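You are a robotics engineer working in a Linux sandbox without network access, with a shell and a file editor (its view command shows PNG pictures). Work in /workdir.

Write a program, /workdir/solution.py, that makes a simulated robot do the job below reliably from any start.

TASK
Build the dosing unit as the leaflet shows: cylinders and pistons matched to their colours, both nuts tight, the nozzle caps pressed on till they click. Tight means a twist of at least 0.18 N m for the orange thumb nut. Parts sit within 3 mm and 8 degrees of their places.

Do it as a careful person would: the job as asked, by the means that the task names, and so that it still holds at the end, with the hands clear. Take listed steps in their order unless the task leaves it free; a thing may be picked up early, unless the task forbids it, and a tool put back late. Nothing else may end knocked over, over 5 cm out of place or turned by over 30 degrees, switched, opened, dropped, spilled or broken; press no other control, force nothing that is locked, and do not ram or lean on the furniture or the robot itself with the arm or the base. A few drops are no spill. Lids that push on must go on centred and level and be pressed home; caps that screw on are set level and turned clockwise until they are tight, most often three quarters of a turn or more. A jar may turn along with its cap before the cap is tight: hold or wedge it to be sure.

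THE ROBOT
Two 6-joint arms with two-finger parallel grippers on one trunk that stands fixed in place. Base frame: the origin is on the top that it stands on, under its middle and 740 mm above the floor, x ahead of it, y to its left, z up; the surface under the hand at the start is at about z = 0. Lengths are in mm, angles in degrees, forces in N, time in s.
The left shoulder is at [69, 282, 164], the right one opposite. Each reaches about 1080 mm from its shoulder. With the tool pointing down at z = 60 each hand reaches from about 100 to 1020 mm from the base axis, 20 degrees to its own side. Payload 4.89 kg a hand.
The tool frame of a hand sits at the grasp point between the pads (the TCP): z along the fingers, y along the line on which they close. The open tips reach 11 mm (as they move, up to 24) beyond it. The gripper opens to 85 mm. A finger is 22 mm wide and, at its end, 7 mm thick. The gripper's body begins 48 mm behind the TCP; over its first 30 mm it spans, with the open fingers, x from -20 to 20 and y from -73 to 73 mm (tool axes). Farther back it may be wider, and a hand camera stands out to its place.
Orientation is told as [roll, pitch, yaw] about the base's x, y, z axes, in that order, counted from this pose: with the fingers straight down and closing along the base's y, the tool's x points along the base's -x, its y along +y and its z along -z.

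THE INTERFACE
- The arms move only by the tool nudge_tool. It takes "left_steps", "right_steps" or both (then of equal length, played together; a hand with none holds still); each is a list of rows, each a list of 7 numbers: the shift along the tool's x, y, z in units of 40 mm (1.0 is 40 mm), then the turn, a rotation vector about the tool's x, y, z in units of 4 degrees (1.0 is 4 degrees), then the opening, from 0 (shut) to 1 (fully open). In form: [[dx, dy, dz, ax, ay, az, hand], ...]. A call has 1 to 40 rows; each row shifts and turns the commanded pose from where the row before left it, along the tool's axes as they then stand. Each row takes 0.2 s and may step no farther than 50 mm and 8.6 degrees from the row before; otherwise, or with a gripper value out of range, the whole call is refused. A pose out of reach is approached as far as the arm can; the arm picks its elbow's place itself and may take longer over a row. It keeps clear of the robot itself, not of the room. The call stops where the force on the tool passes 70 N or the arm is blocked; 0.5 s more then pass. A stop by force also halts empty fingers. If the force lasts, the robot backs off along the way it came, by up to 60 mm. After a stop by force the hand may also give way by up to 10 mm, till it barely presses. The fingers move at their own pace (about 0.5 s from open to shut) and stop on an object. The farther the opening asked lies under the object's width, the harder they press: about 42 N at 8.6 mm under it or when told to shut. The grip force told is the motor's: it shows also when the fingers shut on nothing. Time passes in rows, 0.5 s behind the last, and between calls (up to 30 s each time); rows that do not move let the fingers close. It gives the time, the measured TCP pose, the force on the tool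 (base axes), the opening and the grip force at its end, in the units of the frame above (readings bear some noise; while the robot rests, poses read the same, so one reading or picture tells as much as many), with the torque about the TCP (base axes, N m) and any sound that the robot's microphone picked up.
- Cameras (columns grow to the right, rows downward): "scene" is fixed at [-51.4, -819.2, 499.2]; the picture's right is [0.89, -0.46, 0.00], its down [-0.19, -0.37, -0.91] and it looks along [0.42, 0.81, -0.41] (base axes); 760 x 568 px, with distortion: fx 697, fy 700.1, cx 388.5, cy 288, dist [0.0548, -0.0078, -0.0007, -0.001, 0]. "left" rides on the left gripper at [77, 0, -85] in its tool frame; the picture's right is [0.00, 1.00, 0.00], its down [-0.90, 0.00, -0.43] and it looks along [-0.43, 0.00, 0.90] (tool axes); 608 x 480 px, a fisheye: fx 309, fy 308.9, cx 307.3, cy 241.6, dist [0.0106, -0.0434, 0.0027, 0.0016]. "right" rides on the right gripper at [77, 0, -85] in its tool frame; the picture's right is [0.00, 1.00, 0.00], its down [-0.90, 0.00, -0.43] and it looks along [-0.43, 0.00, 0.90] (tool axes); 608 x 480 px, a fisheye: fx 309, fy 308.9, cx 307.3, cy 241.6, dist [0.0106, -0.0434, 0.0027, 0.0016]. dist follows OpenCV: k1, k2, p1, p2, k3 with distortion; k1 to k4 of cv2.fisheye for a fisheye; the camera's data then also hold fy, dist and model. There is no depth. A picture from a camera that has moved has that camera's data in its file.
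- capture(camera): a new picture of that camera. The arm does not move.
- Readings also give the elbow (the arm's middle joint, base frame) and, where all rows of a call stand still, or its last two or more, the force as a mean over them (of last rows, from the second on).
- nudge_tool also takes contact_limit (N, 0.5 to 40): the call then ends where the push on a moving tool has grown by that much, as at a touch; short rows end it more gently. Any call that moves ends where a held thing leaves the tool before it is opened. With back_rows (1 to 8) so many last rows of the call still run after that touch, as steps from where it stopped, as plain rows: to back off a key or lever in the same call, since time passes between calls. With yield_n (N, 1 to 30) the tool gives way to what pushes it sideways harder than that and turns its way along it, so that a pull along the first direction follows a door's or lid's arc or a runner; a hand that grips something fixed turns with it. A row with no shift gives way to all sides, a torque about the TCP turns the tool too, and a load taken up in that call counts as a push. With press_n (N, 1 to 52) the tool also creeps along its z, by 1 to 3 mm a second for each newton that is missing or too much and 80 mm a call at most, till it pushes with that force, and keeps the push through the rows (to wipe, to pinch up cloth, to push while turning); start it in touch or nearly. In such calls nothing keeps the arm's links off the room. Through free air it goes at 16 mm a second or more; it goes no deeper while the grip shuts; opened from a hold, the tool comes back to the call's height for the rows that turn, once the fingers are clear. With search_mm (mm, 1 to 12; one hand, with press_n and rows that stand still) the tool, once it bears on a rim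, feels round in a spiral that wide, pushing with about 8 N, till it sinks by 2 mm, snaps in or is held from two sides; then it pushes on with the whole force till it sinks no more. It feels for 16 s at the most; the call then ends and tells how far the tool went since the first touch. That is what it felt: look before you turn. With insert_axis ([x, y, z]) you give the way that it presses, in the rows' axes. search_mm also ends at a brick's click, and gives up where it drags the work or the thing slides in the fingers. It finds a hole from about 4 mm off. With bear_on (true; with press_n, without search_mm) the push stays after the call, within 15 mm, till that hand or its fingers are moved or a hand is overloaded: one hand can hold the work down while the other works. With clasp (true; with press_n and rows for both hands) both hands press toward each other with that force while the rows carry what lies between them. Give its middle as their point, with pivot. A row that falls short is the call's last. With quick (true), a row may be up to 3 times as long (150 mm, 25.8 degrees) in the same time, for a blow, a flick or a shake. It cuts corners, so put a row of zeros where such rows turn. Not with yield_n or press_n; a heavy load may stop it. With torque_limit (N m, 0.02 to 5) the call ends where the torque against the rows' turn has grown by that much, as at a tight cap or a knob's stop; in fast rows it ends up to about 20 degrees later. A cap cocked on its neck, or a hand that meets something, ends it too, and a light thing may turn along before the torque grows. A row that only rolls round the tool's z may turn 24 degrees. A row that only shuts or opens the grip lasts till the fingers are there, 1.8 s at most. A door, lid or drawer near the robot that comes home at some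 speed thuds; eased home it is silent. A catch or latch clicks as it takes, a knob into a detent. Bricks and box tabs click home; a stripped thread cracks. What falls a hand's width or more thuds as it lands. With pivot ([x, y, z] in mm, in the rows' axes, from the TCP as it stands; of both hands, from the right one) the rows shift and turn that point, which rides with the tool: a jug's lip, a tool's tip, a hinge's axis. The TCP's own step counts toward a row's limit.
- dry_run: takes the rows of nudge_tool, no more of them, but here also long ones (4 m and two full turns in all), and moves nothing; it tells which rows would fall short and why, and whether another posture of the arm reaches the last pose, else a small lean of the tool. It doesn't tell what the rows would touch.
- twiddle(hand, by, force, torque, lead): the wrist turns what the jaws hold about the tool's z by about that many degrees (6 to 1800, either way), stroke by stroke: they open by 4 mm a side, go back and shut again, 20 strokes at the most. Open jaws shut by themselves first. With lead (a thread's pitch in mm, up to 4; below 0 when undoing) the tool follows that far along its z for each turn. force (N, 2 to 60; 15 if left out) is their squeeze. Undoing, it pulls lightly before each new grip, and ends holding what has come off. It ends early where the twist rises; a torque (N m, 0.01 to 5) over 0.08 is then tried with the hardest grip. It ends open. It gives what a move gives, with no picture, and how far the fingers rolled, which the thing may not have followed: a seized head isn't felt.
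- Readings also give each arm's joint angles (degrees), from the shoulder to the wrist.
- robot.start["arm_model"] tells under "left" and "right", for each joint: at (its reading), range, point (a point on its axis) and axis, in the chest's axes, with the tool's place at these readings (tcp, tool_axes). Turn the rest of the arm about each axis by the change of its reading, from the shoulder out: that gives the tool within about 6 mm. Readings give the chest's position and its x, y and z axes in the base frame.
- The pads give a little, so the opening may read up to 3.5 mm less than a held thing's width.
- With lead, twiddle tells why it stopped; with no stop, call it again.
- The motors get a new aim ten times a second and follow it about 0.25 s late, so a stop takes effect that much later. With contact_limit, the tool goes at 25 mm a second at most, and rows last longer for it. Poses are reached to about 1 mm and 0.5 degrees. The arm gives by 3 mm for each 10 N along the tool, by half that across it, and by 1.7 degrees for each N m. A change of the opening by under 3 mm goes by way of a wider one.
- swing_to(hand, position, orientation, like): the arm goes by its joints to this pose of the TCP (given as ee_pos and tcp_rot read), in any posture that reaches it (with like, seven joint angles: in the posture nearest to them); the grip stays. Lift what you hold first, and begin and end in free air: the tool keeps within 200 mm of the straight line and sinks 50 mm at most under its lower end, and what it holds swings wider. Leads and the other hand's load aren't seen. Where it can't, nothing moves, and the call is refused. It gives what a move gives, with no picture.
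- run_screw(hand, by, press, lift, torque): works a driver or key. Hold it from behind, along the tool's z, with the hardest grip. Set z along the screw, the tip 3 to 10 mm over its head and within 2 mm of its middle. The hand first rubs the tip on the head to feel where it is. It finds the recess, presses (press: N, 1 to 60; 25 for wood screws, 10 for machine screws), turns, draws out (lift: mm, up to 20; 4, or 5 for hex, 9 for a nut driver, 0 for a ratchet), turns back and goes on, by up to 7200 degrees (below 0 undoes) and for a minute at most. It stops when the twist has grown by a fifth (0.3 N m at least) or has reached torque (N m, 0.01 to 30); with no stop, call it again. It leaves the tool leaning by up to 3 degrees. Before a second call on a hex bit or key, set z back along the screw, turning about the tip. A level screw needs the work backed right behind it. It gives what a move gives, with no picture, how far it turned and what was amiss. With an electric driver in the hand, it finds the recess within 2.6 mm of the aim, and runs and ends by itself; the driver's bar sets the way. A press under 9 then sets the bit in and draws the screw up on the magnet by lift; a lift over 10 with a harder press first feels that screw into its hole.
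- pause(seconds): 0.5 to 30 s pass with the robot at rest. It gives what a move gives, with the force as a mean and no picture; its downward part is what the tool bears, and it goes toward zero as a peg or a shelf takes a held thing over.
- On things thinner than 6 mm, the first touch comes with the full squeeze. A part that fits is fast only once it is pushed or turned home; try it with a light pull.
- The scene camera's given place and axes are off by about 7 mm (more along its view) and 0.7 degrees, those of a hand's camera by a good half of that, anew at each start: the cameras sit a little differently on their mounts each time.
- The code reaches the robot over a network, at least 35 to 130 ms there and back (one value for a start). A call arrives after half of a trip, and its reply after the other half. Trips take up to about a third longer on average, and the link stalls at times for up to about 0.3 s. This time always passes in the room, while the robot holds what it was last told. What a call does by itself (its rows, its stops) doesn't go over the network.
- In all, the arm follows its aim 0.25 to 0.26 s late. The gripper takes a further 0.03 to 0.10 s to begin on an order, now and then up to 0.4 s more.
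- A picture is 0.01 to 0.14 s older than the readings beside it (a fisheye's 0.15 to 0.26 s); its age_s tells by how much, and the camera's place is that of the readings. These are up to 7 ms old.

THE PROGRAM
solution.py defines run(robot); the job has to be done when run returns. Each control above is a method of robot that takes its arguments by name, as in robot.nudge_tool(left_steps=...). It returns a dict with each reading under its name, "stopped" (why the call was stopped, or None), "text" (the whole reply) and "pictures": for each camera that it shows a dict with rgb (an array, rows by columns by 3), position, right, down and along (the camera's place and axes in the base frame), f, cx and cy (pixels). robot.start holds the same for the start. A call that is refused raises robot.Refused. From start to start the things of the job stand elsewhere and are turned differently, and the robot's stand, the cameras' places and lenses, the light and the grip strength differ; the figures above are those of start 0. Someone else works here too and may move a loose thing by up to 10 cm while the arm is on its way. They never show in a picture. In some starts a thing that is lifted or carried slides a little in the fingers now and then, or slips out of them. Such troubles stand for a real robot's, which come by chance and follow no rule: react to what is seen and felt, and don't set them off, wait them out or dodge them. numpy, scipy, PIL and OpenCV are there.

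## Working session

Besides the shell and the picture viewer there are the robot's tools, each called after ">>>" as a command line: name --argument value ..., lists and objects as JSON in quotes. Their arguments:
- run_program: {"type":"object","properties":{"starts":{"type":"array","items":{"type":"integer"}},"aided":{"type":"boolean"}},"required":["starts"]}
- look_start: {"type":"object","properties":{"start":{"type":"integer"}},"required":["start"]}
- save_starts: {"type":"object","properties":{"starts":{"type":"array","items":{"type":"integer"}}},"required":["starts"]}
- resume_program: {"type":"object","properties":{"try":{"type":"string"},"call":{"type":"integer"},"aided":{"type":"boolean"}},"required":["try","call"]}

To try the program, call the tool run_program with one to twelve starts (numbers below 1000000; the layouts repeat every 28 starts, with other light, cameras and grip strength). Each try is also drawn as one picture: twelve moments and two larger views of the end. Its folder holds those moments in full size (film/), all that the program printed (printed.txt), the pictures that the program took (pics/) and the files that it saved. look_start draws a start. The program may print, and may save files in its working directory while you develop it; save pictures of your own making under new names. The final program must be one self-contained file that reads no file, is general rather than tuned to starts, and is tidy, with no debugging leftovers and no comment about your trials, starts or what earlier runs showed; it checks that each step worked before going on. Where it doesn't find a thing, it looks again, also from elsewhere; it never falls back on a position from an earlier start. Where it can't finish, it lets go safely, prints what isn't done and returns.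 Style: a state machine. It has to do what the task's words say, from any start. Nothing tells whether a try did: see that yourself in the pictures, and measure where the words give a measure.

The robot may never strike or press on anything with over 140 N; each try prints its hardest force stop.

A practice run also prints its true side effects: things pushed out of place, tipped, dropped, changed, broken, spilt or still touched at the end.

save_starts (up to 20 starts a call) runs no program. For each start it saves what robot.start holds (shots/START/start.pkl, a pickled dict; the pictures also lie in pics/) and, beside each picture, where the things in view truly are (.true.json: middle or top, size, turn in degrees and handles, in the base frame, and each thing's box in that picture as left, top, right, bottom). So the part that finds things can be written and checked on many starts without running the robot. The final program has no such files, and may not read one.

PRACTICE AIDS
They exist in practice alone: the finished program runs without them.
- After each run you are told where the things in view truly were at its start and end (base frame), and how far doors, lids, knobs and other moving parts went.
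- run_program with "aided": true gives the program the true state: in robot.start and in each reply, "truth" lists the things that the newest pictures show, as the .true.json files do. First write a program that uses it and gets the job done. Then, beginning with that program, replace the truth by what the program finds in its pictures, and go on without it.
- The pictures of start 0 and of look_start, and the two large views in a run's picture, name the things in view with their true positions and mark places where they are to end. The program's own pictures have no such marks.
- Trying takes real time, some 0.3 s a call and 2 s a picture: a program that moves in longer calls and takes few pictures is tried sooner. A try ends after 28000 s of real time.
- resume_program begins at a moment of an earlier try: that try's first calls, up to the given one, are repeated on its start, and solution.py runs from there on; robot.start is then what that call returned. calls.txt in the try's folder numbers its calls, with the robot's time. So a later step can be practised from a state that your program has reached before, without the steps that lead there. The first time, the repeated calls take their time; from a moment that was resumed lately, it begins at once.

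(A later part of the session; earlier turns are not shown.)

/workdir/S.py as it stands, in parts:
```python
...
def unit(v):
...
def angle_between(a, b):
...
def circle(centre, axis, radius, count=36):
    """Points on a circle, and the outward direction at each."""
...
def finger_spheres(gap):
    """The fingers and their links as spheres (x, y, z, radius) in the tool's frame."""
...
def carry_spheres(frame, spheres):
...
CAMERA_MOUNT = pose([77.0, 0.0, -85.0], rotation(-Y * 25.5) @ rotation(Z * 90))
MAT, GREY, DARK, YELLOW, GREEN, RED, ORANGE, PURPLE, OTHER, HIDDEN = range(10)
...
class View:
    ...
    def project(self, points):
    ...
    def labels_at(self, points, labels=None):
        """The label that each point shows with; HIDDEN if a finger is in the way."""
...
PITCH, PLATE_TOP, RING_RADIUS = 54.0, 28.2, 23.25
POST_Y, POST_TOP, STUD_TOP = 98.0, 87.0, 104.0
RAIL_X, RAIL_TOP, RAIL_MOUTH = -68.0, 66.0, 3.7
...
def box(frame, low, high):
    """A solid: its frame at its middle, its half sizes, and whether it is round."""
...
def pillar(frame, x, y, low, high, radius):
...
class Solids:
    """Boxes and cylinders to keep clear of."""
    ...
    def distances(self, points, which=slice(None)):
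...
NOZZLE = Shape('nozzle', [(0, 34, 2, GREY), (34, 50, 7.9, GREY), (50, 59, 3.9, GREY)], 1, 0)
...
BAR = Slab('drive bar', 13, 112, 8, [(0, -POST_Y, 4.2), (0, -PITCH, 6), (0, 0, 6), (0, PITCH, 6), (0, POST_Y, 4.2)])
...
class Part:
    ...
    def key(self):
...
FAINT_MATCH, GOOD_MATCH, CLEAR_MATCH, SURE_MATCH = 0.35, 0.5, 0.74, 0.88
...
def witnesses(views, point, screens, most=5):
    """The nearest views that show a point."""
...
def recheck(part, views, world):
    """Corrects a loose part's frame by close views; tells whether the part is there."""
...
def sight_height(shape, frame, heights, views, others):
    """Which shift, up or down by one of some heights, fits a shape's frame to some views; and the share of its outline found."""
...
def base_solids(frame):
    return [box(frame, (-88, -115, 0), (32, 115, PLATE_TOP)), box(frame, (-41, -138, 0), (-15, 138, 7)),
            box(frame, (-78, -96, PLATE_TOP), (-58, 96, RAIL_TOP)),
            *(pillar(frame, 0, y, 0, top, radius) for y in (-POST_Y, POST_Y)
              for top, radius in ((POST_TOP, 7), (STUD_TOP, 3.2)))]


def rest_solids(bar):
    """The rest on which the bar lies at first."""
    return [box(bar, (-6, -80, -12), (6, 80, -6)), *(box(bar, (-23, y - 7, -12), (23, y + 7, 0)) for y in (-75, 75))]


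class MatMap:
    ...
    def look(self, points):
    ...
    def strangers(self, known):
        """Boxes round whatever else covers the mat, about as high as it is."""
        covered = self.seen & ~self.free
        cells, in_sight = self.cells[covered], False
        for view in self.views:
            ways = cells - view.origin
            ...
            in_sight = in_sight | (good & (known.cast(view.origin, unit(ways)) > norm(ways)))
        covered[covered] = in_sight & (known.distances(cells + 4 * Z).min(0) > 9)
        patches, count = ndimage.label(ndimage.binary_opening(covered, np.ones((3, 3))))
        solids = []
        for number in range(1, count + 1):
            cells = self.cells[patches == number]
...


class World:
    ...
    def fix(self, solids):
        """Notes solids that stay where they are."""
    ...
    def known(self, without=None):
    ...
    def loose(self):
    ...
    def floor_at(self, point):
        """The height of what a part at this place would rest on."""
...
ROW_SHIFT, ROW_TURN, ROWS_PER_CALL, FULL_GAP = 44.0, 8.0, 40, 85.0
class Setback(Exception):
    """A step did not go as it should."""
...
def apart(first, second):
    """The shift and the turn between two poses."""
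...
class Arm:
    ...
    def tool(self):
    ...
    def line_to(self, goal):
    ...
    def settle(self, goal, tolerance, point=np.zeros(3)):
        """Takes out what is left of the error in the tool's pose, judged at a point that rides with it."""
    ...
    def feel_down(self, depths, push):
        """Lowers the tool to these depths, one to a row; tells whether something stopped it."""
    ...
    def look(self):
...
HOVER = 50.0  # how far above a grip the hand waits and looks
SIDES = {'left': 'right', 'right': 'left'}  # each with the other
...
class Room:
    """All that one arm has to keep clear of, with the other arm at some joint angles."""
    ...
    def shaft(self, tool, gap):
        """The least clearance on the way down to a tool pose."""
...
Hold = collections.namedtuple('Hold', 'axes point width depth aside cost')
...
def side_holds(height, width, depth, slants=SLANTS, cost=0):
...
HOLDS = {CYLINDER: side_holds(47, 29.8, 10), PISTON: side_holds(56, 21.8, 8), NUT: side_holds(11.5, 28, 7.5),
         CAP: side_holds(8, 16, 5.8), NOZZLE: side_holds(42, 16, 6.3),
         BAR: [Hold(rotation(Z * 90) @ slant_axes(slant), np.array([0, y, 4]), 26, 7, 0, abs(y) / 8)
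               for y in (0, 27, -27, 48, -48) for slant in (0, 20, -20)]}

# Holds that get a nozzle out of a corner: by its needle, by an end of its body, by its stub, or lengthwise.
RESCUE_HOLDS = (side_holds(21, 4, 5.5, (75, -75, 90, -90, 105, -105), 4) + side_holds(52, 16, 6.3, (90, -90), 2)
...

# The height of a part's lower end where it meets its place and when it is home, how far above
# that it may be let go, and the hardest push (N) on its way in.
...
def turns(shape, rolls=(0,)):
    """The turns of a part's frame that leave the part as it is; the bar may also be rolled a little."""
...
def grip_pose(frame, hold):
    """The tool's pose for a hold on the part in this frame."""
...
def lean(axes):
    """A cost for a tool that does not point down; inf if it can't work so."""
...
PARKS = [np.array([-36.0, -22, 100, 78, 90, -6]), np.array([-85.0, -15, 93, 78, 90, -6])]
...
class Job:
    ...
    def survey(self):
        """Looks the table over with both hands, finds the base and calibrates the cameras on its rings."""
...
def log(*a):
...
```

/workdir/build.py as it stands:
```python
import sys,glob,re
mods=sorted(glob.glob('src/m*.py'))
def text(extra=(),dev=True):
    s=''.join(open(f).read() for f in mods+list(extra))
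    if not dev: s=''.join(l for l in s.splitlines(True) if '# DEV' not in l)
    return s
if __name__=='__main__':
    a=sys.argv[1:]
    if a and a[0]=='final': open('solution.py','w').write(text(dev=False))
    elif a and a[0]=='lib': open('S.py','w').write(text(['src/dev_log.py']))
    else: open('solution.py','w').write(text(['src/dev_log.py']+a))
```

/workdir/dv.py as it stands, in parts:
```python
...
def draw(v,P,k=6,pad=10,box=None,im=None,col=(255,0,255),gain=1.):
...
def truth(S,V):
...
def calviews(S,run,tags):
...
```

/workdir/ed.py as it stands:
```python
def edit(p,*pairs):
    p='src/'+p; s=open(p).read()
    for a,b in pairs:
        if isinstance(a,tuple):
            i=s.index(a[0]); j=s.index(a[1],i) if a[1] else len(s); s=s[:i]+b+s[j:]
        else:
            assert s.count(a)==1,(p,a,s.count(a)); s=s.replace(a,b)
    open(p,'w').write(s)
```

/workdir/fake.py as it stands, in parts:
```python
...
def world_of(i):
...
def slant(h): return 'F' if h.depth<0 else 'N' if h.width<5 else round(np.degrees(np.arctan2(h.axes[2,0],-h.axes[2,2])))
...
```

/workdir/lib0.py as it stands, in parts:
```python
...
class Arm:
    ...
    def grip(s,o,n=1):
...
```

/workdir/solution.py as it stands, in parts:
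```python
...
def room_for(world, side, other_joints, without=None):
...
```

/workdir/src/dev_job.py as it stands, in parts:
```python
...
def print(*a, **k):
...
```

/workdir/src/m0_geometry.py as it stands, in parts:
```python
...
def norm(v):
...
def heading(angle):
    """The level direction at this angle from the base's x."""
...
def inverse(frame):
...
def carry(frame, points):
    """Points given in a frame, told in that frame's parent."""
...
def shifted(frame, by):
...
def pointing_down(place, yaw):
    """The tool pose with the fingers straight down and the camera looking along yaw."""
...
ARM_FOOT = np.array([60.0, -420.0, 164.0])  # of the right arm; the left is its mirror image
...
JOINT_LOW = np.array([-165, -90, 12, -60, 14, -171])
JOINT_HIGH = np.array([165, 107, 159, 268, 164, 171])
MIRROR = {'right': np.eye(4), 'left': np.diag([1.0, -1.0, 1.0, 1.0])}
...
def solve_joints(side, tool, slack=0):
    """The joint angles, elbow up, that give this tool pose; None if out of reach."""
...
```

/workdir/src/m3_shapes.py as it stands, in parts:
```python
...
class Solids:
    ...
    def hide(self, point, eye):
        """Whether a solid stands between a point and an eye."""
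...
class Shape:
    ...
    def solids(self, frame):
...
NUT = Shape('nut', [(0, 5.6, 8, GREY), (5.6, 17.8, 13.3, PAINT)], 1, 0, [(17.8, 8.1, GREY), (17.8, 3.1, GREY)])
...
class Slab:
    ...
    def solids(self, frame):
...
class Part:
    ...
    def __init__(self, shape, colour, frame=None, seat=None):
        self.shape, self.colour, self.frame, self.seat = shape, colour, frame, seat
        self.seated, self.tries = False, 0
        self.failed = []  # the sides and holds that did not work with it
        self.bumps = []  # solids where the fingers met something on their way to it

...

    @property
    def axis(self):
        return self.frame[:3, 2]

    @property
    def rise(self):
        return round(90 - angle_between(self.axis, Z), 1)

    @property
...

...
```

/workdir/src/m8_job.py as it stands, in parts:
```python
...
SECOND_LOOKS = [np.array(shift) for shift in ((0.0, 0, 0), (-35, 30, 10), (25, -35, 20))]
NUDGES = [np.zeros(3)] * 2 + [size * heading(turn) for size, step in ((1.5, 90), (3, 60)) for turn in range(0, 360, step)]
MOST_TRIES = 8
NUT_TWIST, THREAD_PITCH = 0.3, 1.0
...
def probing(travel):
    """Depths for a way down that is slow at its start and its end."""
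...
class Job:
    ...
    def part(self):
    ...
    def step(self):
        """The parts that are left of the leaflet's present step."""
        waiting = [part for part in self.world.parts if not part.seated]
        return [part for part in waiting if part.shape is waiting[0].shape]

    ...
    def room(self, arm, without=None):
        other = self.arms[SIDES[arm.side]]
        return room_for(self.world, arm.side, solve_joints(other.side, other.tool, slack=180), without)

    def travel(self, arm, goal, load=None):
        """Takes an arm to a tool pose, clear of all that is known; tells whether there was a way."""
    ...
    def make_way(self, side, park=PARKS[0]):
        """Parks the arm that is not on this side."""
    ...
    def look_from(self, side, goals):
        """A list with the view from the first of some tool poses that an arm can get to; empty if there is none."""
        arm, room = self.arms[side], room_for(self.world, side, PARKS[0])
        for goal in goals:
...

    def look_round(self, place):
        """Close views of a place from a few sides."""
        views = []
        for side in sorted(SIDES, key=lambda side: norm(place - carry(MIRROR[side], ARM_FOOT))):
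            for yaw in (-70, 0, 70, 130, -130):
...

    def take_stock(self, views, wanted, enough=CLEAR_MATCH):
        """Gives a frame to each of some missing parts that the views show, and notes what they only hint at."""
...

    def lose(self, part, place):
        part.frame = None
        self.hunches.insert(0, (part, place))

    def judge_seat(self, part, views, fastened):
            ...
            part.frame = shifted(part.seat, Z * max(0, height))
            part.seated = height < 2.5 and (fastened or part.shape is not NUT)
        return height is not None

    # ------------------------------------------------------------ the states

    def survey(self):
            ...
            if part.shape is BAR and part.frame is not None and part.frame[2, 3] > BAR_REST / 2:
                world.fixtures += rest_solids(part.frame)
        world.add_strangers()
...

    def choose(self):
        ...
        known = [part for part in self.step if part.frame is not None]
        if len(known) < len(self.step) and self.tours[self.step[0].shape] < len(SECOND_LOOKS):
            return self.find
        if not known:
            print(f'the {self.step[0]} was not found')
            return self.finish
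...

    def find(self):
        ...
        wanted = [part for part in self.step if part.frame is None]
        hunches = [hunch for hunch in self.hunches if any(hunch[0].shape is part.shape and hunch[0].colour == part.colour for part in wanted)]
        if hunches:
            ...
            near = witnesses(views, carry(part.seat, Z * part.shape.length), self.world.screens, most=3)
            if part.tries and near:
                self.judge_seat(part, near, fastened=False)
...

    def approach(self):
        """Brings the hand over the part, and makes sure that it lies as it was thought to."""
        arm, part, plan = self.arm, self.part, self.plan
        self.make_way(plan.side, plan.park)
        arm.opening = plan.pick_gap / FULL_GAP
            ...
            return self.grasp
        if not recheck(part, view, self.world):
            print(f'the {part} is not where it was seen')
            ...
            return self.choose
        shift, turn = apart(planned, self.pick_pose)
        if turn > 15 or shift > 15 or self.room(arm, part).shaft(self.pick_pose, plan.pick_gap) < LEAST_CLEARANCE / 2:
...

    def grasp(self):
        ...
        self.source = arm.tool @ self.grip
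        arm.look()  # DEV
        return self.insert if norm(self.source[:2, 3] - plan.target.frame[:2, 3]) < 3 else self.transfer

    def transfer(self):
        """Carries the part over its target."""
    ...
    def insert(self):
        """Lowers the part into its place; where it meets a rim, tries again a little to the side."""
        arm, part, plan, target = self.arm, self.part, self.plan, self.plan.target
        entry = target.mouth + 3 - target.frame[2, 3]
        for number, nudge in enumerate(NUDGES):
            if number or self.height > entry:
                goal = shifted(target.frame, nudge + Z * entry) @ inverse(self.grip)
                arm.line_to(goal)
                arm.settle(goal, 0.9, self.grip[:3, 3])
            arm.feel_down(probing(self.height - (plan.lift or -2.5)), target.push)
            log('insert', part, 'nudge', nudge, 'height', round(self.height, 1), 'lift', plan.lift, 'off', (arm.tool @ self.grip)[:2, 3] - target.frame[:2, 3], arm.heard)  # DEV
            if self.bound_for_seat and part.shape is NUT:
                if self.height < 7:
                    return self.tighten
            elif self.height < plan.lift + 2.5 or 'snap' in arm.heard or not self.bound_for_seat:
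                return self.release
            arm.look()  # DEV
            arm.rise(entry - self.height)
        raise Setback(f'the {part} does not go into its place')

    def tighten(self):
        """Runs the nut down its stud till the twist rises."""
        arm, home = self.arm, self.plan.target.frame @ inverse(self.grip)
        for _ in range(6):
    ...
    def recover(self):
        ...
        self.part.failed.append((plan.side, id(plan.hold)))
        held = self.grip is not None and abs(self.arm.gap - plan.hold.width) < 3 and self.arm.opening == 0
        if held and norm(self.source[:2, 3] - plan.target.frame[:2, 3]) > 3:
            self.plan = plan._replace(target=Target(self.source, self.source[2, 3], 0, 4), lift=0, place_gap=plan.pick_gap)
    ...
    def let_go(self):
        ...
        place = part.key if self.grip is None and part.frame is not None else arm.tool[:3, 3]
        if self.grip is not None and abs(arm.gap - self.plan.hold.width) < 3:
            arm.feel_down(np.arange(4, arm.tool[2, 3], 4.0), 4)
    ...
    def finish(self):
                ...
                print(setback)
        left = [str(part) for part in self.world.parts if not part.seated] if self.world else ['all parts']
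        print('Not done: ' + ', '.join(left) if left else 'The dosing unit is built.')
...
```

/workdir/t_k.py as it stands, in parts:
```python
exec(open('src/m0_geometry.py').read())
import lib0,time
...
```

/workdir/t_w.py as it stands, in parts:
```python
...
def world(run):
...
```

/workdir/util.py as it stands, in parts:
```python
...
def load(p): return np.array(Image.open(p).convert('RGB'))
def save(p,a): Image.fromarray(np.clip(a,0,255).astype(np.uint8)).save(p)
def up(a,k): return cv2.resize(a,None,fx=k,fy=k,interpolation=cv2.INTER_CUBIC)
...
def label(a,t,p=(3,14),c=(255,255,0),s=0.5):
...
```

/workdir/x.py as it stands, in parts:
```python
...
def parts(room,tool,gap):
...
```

```bash
cd /workdir && python3 - <<'E'
from ed import edit
edit('m0_geometry.py',("[165, 107, 159, 268, 164, 171]","[165, 107, 159, 268, 146, 171]"))
edit('m8_job.py',
(("NUDGES = ","MOST_TRIES"),"NUDGES = [(0, 0), (0, 0), (2.5, 0), (-2.5, 0), (0, 2), (0, -2), (4.5, 0), (-4.5, 0)]  # along the pads and across them\n"),
("        return room_for(self.world, arm.side, solve_joints(other.side, other.tool, slack=180), without)","        return Room(arm.side, self.world.solids(without), solve_joints(other.side, other.tool, slack=180))"),
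("self.arms[side], room_for(self.world, side, PARKS[0])","self.arms[side], Room(side, self.world.solids(), PARKS[0])"),
("        waiting = [part for part in self.world.parts if not part.seated]\n        return [part for part in waiting if part.shape is waiting[0].shape]",
 "        loose = self.world.loose\n        return [part for part in loose if part.shape is loose[0].shape]"),
(("        views = []\n        for side in sorted(SIDES","    def take_stock"),'''        views, point = [], place + 10 * Z
        for side in sorted(SIDES, key=lambda side: norm(place - carry(MIRROR[side], ARM_FOOT))):
            for yaw in (-70, 0, 70, 130, -130):
                goals = [pointing_down(place * [1, 1, 0] - back * heading(yaw) + Z * height, yaw)
                         for height in (150, 210, 280) for back in (10, 70)]
                if len(views) < 3:
                    views += self.look_from(side, [goal for goal in goals
                                                   if not self.world.screens.hide(point, (goal @ CAMERA_MOUNT)[:3, 3])])
        return views

    def hover(self):
        """Brings the hand over the place where it is to grip."""
        self.make_way(self.plan.side, self.plan.park)
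        self.arm.opening = self.plan.pick_gap / FULL_GAP
        if not self.travel(self.arm, shifted(self.pick_pose, Z * HOVER)):
            raise Setback(f'the {self.arm.side} arm has no free way to the {self.part}')

    def check_hold(self):
        """Makes sure that the part is still held, and notes how far it has slid down between the fingers."""
        arm = self.arm
        if not self.holding:
            raise Setback(f'the {self.part} has slipped out of the fingers')
        view = arm.look()
        shift, share = sight_height(self.part.shape, view.tool @ self.grip, -np.arange(13.0), [view], self.world.known(self.part))
        log('   hold', self.part, shift, round(share, 2)) if shift[2] < -1.5 or share < 0.45 else None  # DEV
        if share > 0.45 and shift[2] < -1.8:
            self.grip = inverse(view.tool) @ shifted(view.tool @ self.grip, Z * (shift[2] + 0.5))

'''),
('''    @property
    def bound_for_seat''','''    @property
    def holding(self):
        return self.grip is not None and self.arm.opening == 0 and abs(self.arm.gap - self.plan.hold.width) < 3

    @property
    def bound_for_seat'''),
('''        part.frame = None
        self.hunches.insert(0, (part, place))
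''','''        part.frame = None
        self.hunches.insert(0, (part, place * [1, 1, 0] + Z * self.world.floor_at(place)))
'''),
('''            part.seated = height < 2.5 and (fastened or part.shape is not NUT)
''','''            part.seated = height < 2.5 and (fastened or part.shape is not NUT)
            if part.seated:
                self.world.fix(part.solids)
'''),
("                world.fixtures += rest_solids(part.frame)","                world.fix(rest_solids(part.frame))"),
('''        if len(known) < len(self.step) and self.tours[self.step[0].shape] < len(SECOND_LOOKS):
            return self.find
        if not known:
''','''        if self.live_hunches or (not known and self.tours[self.step[0].shape] < len(SECOND_LOOKS)):
            return self.find
        if not known:
'''),
('''    @property
    def pick_pose''','''    @property
    def live_hunches(self):
        """The hunches that may lead to a missing part of the present step."""
        kinds = [(part.shape, part.colour) for part in self.step if part.frame is None]
        return [hunch for hunch in self.hunches if (hunch[0].shape, hunch[0].colour) in kinds]

    @property
    def pick_pose'''),
(("        hunches = [hunch for hunch in self.hunches if any","        else:\n            shift"),'''        if self.live_hunches:
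            hunch = self.live_hunches[0]
            self.hunches = [other for other in self.hunches if other is not hunch]
            self.examined.append(hunch[1])
            views = self.look_round(hunch[1])
'''),
("            if part.tries and near:","            if part.near_seat and near:"),
(("        arm, part, plan = self.arm, self.part, self.plan\n        self.make_way(plan.side, plan.park)","        shift, turn = apart(planned"),'''        arm, part, plan, planned = self.arm, self.part, self.plan, self.pick_pose
        self.hover()
        if norm(part.frame[:2, 3] - part.seat[:2, 3]) < 1:
            return self.grasp
        views = witnesses([arm.look()], part.summit, self.world.screens)
        if not views:
            views = witnesses(self.look_round(part.key), part.summit, self.world.screens)
            self.hover()
        if views and not recheck(part, views, self.world):
            print(f'the {part} is not where it was seen')
            self.lose(part, part.key)
            self.take_stock(views, [part], SURE_MATCH)
            return self.choose
'''),
('''        arm.look()  # DEV
        return self.insert

''','''        self.check_hold()
        return self.insert

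'''),
(("        entry = target.mouth + 3","    def tighten"),'''        entry = target.mouth + 3 - target.frame[2, 3]
        enough = 7 if self.bound_for_seat and part.shape is NUT else plan.lift + 2.5
        part.near_seat |= self.bound_for_seat
        for number, (along, aside) in enumerate(NUDGES):
            if number or self.height > entry:
                nudge = aside * arm.tool[:3, 1] + along * np.cross(arm.tool[:3, 1], Z)
                goal = shifted(target.frame, nudge * [1, 1, 0] + Z * entry) @ inverse(self.grip)
                arm.line_to(goal)
                arm.settle(goal, 0.9, self.grip[:3, 3])
            arm.feel_down(probing(self.height - (plan.lift or -2.5)), target.push)
            log('insert', part, 'nudge', along, aside, 'height', round(self.height, 1), 'lift', plan.lift, 'off', (arm.tool @ self.grip)[:2, 3] - target.frame[:2, 3], arm.heard)  # DEV
            snapped = 'snap' in arm.heard
            if not self.holding or not (snapped or self.height < enough):
                self.check_hold()
            if snapped or self.height < enough or not self.bound_for_seat:
                return self.tighten if self.bound_for_seat and part.shape is NUT else self.release
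            arm.rise(entry - self.height)
        raise Setback(f'the {part} does not go into its place')

'''),
("            if not recheck(part, view, self.world):","            if not recheck(part, [view], self.world):"),
('''        held = self.grip is not None and abs(self.arm.gap - plan.hold.width) < 3 and self.arm.opening == 0
        if held and norm(''','''        if self.holding and norm('''),
("        if self.grip is not None and abs(arm.gap - self.plan.hold.width) < 3:","        if self.holding:"),
("self.world.parts if not part.seated] if self.world","self.world.loose] if self.world"),
)
edit('m3_shapes.py',("        self.seated, self.tries = False, 0\n","        self.seated, self.tries = False, 0\n        self.near_seat = False  # whether it has been lowered toward its seat\n"))
E
python3 build.py lib; (python3 fake.py $(seq 0 13) > v/f1.txt 2>&1 &) ; python3 fake.py $(seq 14 27) > v/f2.txt 2>&1; sleep 20; cat v/f1.txt v/f2.txt | cut -c1-330
```

```text
0:  | nozzle l c4 b105 g14/8 l0 STAGE [463.  57.   8.] | nozzle r c5 b105 g14/8 l0 STAGE [ 503. -211.    8.] | nozzle l c30 bF g8/8 l0 STAGE [529. -24.   8.]   53s
1:  | nut l c7 b15 g14/8 l0 STAGE [598. 192.  12.] | nozzle r c13 bF g14/8 l0 STAGE [300. -22.   8.] | nozzle r c13 bF g14/8 l0 STAGE [488. -76.   8.]   37s
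2:  | nozzle l c19 bF g14/8 l0 STAGE [371.  34.   8.] | nozzle r c3 b-90 g14/8 l0 STAGE [ 457. -281.    8.] | nozzle r c4 b90 g14/8 l0 STAGE [  15. -123.    8.]   29s
3:  | nozzle r c6 b115 g14/8 l0 STAGE [ 170. -299.    8.]   20s
4:  | nozzle r c13 bF g14/8 l0 STAGE [ 291. -141.    8.]   20s
5:  | nozzle r c5 b90 g14/8 l0 STAGE [ 469. -317.    8.]   20s
6:  | nozzle r c12 bN g14/8 l0 STAGE [ 527. -163.    8.] | nozzle r c4 b105 g14/8 l0 STAGE [ 235. -270.    8.] | nozzle r c8 b90 g14/8 l0 STAGE [ 336. -190.    8.]   41s
7:  | nozzle l c31 b-65 g14/8 l12 | nozzle r c14 bF g14/8 l0 STAGE [ 318. -148.    8.]   19s
8:  | nut l c4 b15 g14/8 l0 STAGE [260. 273.  12.] | nozzle r c9 bN g14/8 l0 STAGE [414. -26.   8.] | nozzle r c3 b90 g14/8 l0 STAGE [ 201. -168.    8.]   24s
9:  | nozzle r c6 b115 g14/8 l0 STAGE [ 180. -282.    8.] | nozzle r c16 b105 g8/8 l0 STAGE [ 275. -356.    8.]   25s
10:  | nozzle r c3 b90 g14/8 l0 STAGE [ 306. -226.    8.] | nozzle r c17 bF g14/8 l0 STAGE [324. -23.   8.]   30s
14:    9s
15:  | nozzle l c31 b-65 g14/8 l12   12s
16:  | nozzle r c4 b-105 g14/8 l0 STAGE [ 576. -326.    8.] | nozzle r c8 bN g14/8 l0 STAGE [ 516. -110.    8.]   33s
17:  | nozzle r c15 bF g14/8 l0 STAGE [ 221. -363.    8.]   18s
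18:  | nozzle r c31 b65 g14/8 l12 | nozzle r c5 b105 g14/8 l0 STAGE [ 477. -201.    8.]   20s
19:  | nozzle r c13 bF g14/8 l0 STAGE [ 244. -248.    8.]   19s
20:  | nozzle r c10 b90 g14/8 l0 STAGE [ 334. -261.    8.]   16s
21:  | nozzle r c5 b105 g14/8 l0 STAGE [ 287. -320.    8.] | nozzle r c8 bN g14/8 l0 STAGE [ 521. -109.    8.]   40s
22:  | nozzle r c8 bN g14/8 l0 STAGE [ 564. -380.    8.]   25s
23:  | nozzle r c4 b90 g14/8 l0 STAGE [ 303. -290.    8.] NONE [('nozzle', array([ 407., -161.,    8.]))]   30s
24:  | nozzle l c3 b-90 g14/8 l0 STAGE [387. 130.   8.] | nozzle r c5 b105 g14/8 l0 STAGE [ 480. -175.    8.]   28s
25:  | nozzle r c4 b-90 g14/8 l0 STAGE [305. -81.   8.] | nozzle l c17 bF g14/8 l0 STAGE [325.  11.   8.] | nozzle r c21 bF g14/8 l0 STAGE [358. -86.   8.]   35s
26:  | nozzle r c12 bF g14/8 l0 STAGE [ 314. -126.    8.] | nozzle r c4 b105 g14/8 l0 STAGE [ 277. -327.    8.]   27s
27:  | nozzle r c18 bF g14/8 l0 STAGE [ 192. -423.    8.]   14s
```

```bash
cd /workdir && tail -3 v/f1.txt | cut -c1-330; python3 - <<'E'
import fake,S
from S import *
w=fake.world_of(23); print(w.base[:3,3])
for p in w.parts:
    if p.shape is NOZZLE: print(carry(inverse(w.base),p.key),p.axis)
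E
ls v/top_23*
```

```text
11:  | nozzle r c8 bN g14/8 l0 STAGE [377. -19.   8.] | nozzle r c17 bF g14/8 l0 STAGE [ 339. -248.    8.] | nozzle r c12 b105 g14/8 l0 STAGE [ 222. -241.    8.]   32s
12:  | green piston r c27 b65 g14/8 l3 | nozzle r c15 bF g14/8 l0 STAGE [ 108. -268.    8.]   26s
13:  | green piston l* c12 b-105 g14/8 l0 STAGE [  72. -297.   12.] | green piston l c18 b-65 g14/8 l12   26s
[425. -10.   0.]
[-122.  -280.5    7.9] [ 0. -1.  0.]
[ -17.7  -150.85    7.9 ] [-0.62 -0.79  0.  ]
[ 117.75 -342.28    7.9 ] [ 0.94 -0.34  0.  ]
v/top_23_nozzle407.png
```

```bash
cd /workdir && ls shots | tr '\n' ' '; python3 - <<'E'
from util import *
import glob,json
d=[s for s in glob.glob('shots/*') if int(s.split('/')[1])%28==23][0]; print(d,glob.glob(d+'/pics/*')[:9])
ims=[up(load('v/top_23_nozzle407.png'),2)]
for f in sorted(glob.glob(d+'/pics/*.png')):
    if 'left' in f: continue
    T=json.load(open(f[:-3]+'true.json')); T=T if isinstance(T,list) else T.get('things',T)
    for t in T:
        if 'filling' in t['name'] and abs(t['centre'][1]+150)<25:
            b=t['box']; c=int((b[0]+b[2])/2),int((b[1]+b[3])/2); im=load(f); ims.append(cv2.resize(im[max(0,c[1]-55):c[1]+55,max(0,c[0]-55):c[0]+55],(440,440),interpolation=cv2.INTER_CUBIC)); print(t)
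save('v/p.png',np.hstack(ims))
E
```

```text
0 1 10 1005 11 12 13 14 15 16 17 18 19 2 20 21 22 23 24 25 26 27 28 3 33 4 41 5 6 61 69 7 8 9 shots/23 ['shots/23/pics/000_scene.png', 'shots/23/pics/000_left.json', 'shots/23/pics/000_left.png', 'shots/23/pics/000_scene.json', 'shots/23/pics/000_scene.true.json', 'shots/23/pics/000_right.true.json', 'shots/23/pics/000_right.png', 'shots/23/pics/000_left.true.json', 'shots/23/pics/000_right.json']
{'name': 'filling nozzle', 'centre': [415.0, -151.0, 8.0], 'size': [16.0, 16.0, 59.0], 'yaw': -38.0, 'tilt': 90, 'foot_top_z': [0.0, 16.0], 'box': [313, 24, 350, 53]}
{'name': 'filling nozzle', 'centre': [415.0, -151.0, 8.0], 'size': [16.0, 16.0, 59.0], 'yaw': -38.0, 'tilt': 90, 'foot_top_z': [0.0, 16.0], 'box': [407, 372, 421, 383]}
```

View /workdir/v/p.png

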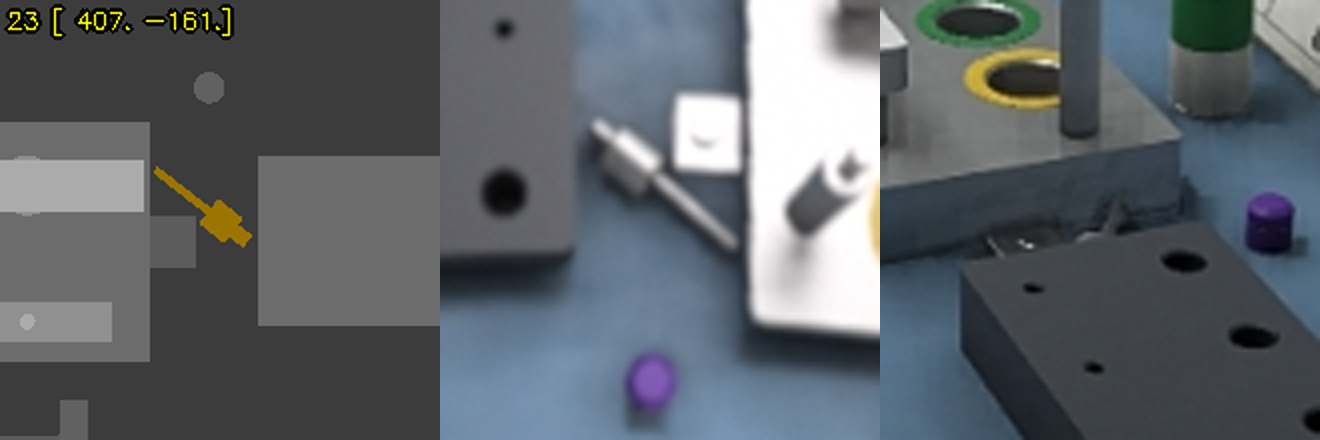

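```bash
cd /workdir && cat > t_t.py <<'E'
import S,dv
from S import *
from util import *
V,U=dv.survey(S,'015_start2801'); base=U['right'][0]
W=dv.calviews(S,'015_start2801',('approach','transfer','release'))
c=carry(base,[-28,-127,4]); W=[v for v in W if (v.labels_at(circle(c,Z,16,8)[0])!=HIDDEN).all() and not Solids(base_solids(base)).hide(c+4*Z,v.origin)]
W=sorted(W,key=lambda v:norm(v.origin-c))[:24]; W=sorted(W,key=lambda v:unit(v.origin-c)[2])[::4]
ims=[]
for v in W:
    P=np.concatenate([np.linspace((x0,y0,z),(x1,y1,z),6) for z in (0,4) for x0,y0,x1,y1 in ((-41,-115,-41,-137),(-41,-137,-15,-137),(-15,-137,-15,-115))]+[circle(np.array([-28,-127,z]),Z,4.5,10)[0] for z in (7,)])
    u=v.project(c).astype(int); ims.append(label(dv.draw(v,carry(base,P),k=6,box=(max(u[0]-35,0),max(0,u[1]-35),max(u[0]-35,0)+70,max(0,u[1]-35)+70)),f'{unit(v.origin-c).round(1)}',s=.5))
ims+=[ims[0]*0]*(-len(ims)%3); save('v/p.png',np.vstack([np.hstack([cv2.resize(i,(420,420)) for i in ims[i:i+3]]) for i in range(0,len(ims),3)]))
E
python3 t_t.py
```

```text
(no output)
```

View /workdir/v/p.png

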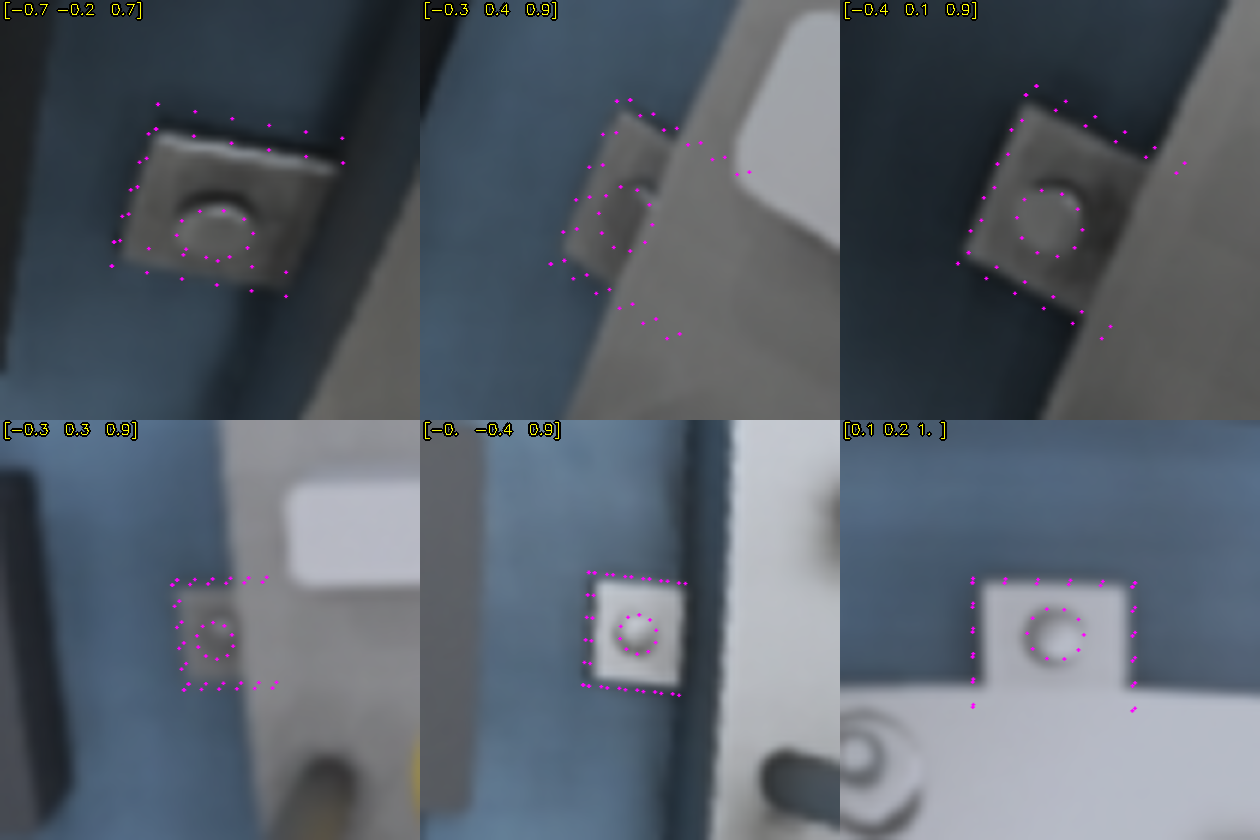

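```bash
cd /workdir && python3 - <<'E'
from ed import edit
edit('m5_world.py',(("    return [box(frame, (-88","def rest_solids"),'''    """The plate with its tabs and their screws, the rail and the posts."""
    return [box(frame, (-88, -115, 0), (32, 115, PLATE_TOP)), box(frame, (-40, -136.5, 0), (-16, 136.5, 4)),
            *(pillar(frame, -28, y, 0, 7, 4.5) for y in (-127, 127)), box(frame, (-78, -96, PLATE_TOP), (-58, 96, RAIL_TOP)),
            *(pillar(frame, 0, y, 0, top, radius) for y in (-POST_Y, POST_Y)
              for top, radius in ((POST_TOP, 7), (STUD_TOP, 3.2)))]


'''))
edit('m7_planning.py',(("# Holds that get a nozzle","# The height of a part's lower"),'''# Holds that get a nozzle out of a corner: by its needle, its stub, an end or the top of its body, or lengthwise.
RESCUE_HOLDS = [*side_holds(21, 4, 5.5, (75, -75, 90, -90, 105, -105), 4), *side_holds(63, 7.8, 6.3, (90, -90), 6),
                *(hold for height in (29, 33, 37, 52) for depth, cost in ((6.3, 2), (2.3, 10))
                  for hold in side_holds(height, 16, depth, (90, -90), cost)),
                *(Hold(np.transpose([-Y * sign, Z * sign, -X]), Z * 42, 16, -4.6, aside, 10)
                  for sign in (1, -1) for aside in (0, 5, -5))]

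'''))
E
python3 build.py lib; cat > t_n2.py <<'E'
import fake,S
from S import *
w=fake.world_of(23)
for p in w.parts[:9]: p.frame=p.seat; p.seated=True; w.fix(p.solids)
p=[p for p in w.parts if p.shape is NOZZLE and abs(p.key[1]+161)<5][0]
for side in SIDES:
  room=Room(side,w.solids(p),PARKS[0]); o=[]
  for h in RESCUE_HOLDS+HOLDS[NOZZLE]:
    for t in turns(NOZZLE):
        f=p.frame@t
        if lean(f[:3,:3]@h.axes)<40:
            T=grip_pose(f,h); c=room.shaft(T,h.width+5)
            if c>-1.5:
                fs=carry_spheres(T,finger_spheres(round(h.width+5))); d=room.solids.distances(fs[:,:3])-fs[:,3]; i,j=np.unravel_index(d.argmin(),d.shape)
                o.append((round(c,1),fake.slant(h),h.point[2],h.depth,round(T[2,1],2),carry(inverse(w.base),fs[j,:3]).round().tolist()))
  for x in sorted(o,key=lambda x:-x[0])[:7]: print(side,x)
E
python3 t_n2.py | sed 's/np.float64//g'
```

```text
left ((3.6), 90, (29.0), 2.3, (0.26), [8.0, -162.0, 31.0])
left ((3.6), -90, (29.0), 2.3, (-0.26), [8.0, -162.0, 31.0])
left ((1.3), -90, (33.0), 2.3, (-0.0), [-22.0, -133.0, 9.0])
left ((1.0), 90, (33.0), 2.3, (0.26), [5.0, -165.0, 26.0])
left ((1.0), -90, (33.0), 2.3, (-0.26), [5.0, -165.0, 26.0])
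left ((0.5), -90, (37.0), 2.3, (-0.0), [-21.0, -132.0, 9.0])
left ((-1.0), -90, (29.0), 2.3, (-0.0), [-13.0, -121.0, 87.0])
right ((3.6), 90, (29.0), 2.3, (0.26), [8.0, -162.0, 31.0])
right ((3.6), -90, (29.0), 2.3, (-0.26), [8.0, -162.0, 31.0])
right ((1.3), -90, (33.0), 2.3, (-0.0), [-22.0, -133.0, 9.0])
right ((1.0), 90, (33.0), 2.3, (0.26), [5.0, -165.0, 26.0])
right ((1.0), -90, (33.0), 2.3, (-0.26), [5.0, -165.0, 26.0])
right ((0.5), -90, (37.0), 2.3, (-0.0), [-21.0, -132.0, 9.0])
right ((-1.0), -90, (29.0), 2.3, (-0.0), [-13.0, -121.0, 87.0])
```

```bash
cd /workdir && cat > t_w2.py <<'E'
import t_w,sys,time,pickle,dv,S
from S import *
for run in sys.argv[1:]:
    t=time.time(); job,w,V=t_w.world(run); B=inverse(w.base); T=dv.truth(S,V); o=''
    for p in w.parts:
        if p.frame is None: o+=f' MISSING {p}'
        elif p.shape is not BAR:
            c=[(norm(f-p.frame[:3,3]),angle_between(a,p.axis)) for sh,col,f,a in T if sh is p.shape]; e=min(c)
            if e[0]>2.5 or e[1]>7: o+=f' OFF {p} {np.round(e,1)} {p.key.round()}'
    print(run[-4:],'%.0fs'%(time.time()-t),o,'hunches',[(str(p),k.round().tolist()) for p,k in job.hunches],'strangers',len(w.strangers),[(s[0][:2,3].round().tolist(),s[1].round().tolist()) for s in w.strangers if -335<carry(B,s[0][:3,3])[1]<560],flush=True)
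    if run[-2:]=='12': t_w.top(w,'v/w.png')
E
R=$(ls runs | grep 015_); python3 t_w2.py $(echo $R | cut -d' ' -f1-6) > v/f1.txt 2>&1 & python3 t_w2.py $(echo $R | cut -d' ' -f7-12) > v/f2.txt 2>&1; wait; cat v/f1.txt v/f2.txt | cut -c1-420
```

```text
2801 69s  hunches [] strangers 15 [([406.0, -382.0], [6.0, 34.0, 10.0])]
2802 70s  hunches [] strangers 18 [([446.0, 406.0], [10.0, 10.0, 10.0]), ([537.0, 253.0], [81.0, 13.0, 10.0]), ([621.0, -210.0], [10.0, 15.0, 10.0]), ([630.0, 254.0], [6.0, 6.0, 15.0])]
2804 71s  hunches [] strangers 14 [([538.0, 308.0], [9.0, 14.0, 10.0])]
2805 64s  MISSING nozzle hunches [('nozzle', [468.0, -412.0, 8.0]), ('nozzle', [408.0, -419.0, 8.0]), ('nozzle', [496.0, -467.0, 8.0]), ('nozzle', [461.0, -75.0, 17.0]), ('nozzle', [456.0, -296.0, 28.0])] strangers 16 [([406.0, -382.0], [6.0, 34.0, 10.0]), ([652.0, 176.0], [6.0, 8.0, 12.0])]
2806 71s  OFF nozzle [ 58.5 177.8] [ 514. -185.    8.] OFF cap [10.3 90. ] [ 478. -322.    8.] hunches [] strangers 15 [([405.0, -382.0], [6.0, 36.0, 10.0])]
2807 64s  hunches [] strangers 17 [([140.0, -328.0], [16.0, 9.0, 10.0]), ([591.0, -242.0], [8.0, 12.0, 10.0]), ([676.0, 222.0], [14.0, 10.0, 26.0]), ([681.0, -241.0], [6.0, 6.0, 15.0])]
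2808 71s  hunches [] strangers 17 [([534.0, -184.0], [6.0, 12.0, 15.0]), ([550.0, 275.0], [6.0, 16.0, 10.0]), ([621.0, 280.0], [10.0, 15.0, 10.0]), ([630.0, -184.0], [6.0, 6.0, 15.0])]
2809 65s  hunches [] strangers 16 [([324.0, -373.0], [6.0, 9.0, 10.0]), ([640.0, -290.0], [8.0, 8.0, 10.0])]
2810 68s  hunches [] strangers 16 [([406.0, -382.0], [6.0, 34.0, 10.0]), ([678.0, 161.0], [6.0, 15.0, 15.0])]
2811 85s  hunches [] strangers 16 [([303.0, -434.0], [8.0, 33.0, 10.0]), ([495.0, -350.0], [10.0, 18.0, 10.0])]
2812 74s  hunches [] strangers 17 [([399.0, -433.0], [6.0, 27.0, 10.0]), ([432.0, -433.0], [6.0, 6.0, 10.0]), ([574.0, -337.0], [6.0, 8.0, 10.0])]
2813 66s  OFF green piston [16.7 27.2] [  72. -295.   12.] hunches [] strangers 15 [([354.0, -434.0], [8.0, 33.0, 10.0])]
```

```bash
cd /workdir && python3 - <<'E'
from ed import edit
edit('m5_world.py',("known.distances(cells + 4 * Z).min(0) > 9)","known.distances(cells + 4 * Z).min(0) > 11)"),("np.ones((3, 3))))\n        solids","np.ones((4, 4))))\n        solids"))
E
python3 build.py lib; grep -n "nozzle" runs/015_start2805/log.txt | grep "lead\|PRINT\|==\|recheck\|other" | grep "46[0-9]\.\|45[0-9]\.\|PRINT" | cut -c1-130 | tail -22; cat > t_z2.py <<'E'
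import S,dv,sys,json
from S import *
from util import *
run=sys.argv[1]; c=np.array(eval(sys.argv[2]),float)
V=dv.calviews(S,run,('find','approach')); V=[v for v in V if (v.labels_at(circle(c,Z,16,8)[0])!=HIDDEN).all()]
V=sorted(V,key=lambda v:norm(v.origin-c))[:8]; ims=[]
print([t for v in V for t in v.meta['truth'] if norm(t['centre']-c)<20][:1])
for v in V:
    u=v.project(c).astype(int); x,y=np.clip(u-52,0,[608-104,480-104]); ims.append(label(up(np.clip(v.image[y:y+104,x:x+104]*1.2,0,255).astype(np.uint8),3).copy(),f'{v.meta["call"]} {v.meta["tag"]} {unit(v.origin-c).round(1)}',s=.45))
ims+=[ims[0]*0]*(-len(ims)%4); save('v/p.png',np.vstack([np.hstack(ims[i:i+4]) for i in range(0,len(ims),4)]))
E
python3 t_z2.py 015_start2805 461,-85,27
```

```text
19:   lead nozzle 0.65 [ 467.79 -411.88    7.9 ] [-0.38  0.93  0.  ]
113:   lead nozzle 0.49 [457.55 -84.5   40.33] [-0.2   0.26  0.94]
116:   lead nozzle 0.29 [455.8  -84.34  41.21] [-0.13 -0.21  0.97]
118:   lead nozzle 0.26 [ 468.75 -412.09    7.9 ] [ 0.47 -0.88  0.  ]
129:PRINT the nozzle is not where it was seen
130:   lead nozzle 0.82 [463.55 -45.65   7.9 ] [0.08 1.   0.  ]
133:recheck nozzle 0.74 0.71 [ 469.38 -316.65    7.9 ] [-0.63 -0.78  0.  ]
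144:PRINT no grip was found for the nozzle
147:   lead nozzle 0.56 [ 469.76 -422.92    7.9 ] [ 0.15 -0.99  0.  ]
150:   lead nozzle 0.41 [457.42 -82.77  41.43] [-0.16  0.15  0.98]
151:   lead nozzle 0.35 [461.33 -86.12  17.36] [ 0.13 -0.02 -0.99]
154:   lead nozzle 0.21 [457.22 -89.98  35.28] [-0.05  0.58  0.81]
156:PRINT the nozzle was not found
157:PRINT Not done: nozzle, cap, cap, cap
[{'name': 'filling nozzle', 'centre': [461.0, -85.0, 27.0], 'size': [16.0, 16.0, 59.0], 'yaw': -62.0, 'tilt': 25, 'foot_top_z': [-4.0, 59.0]}]
```

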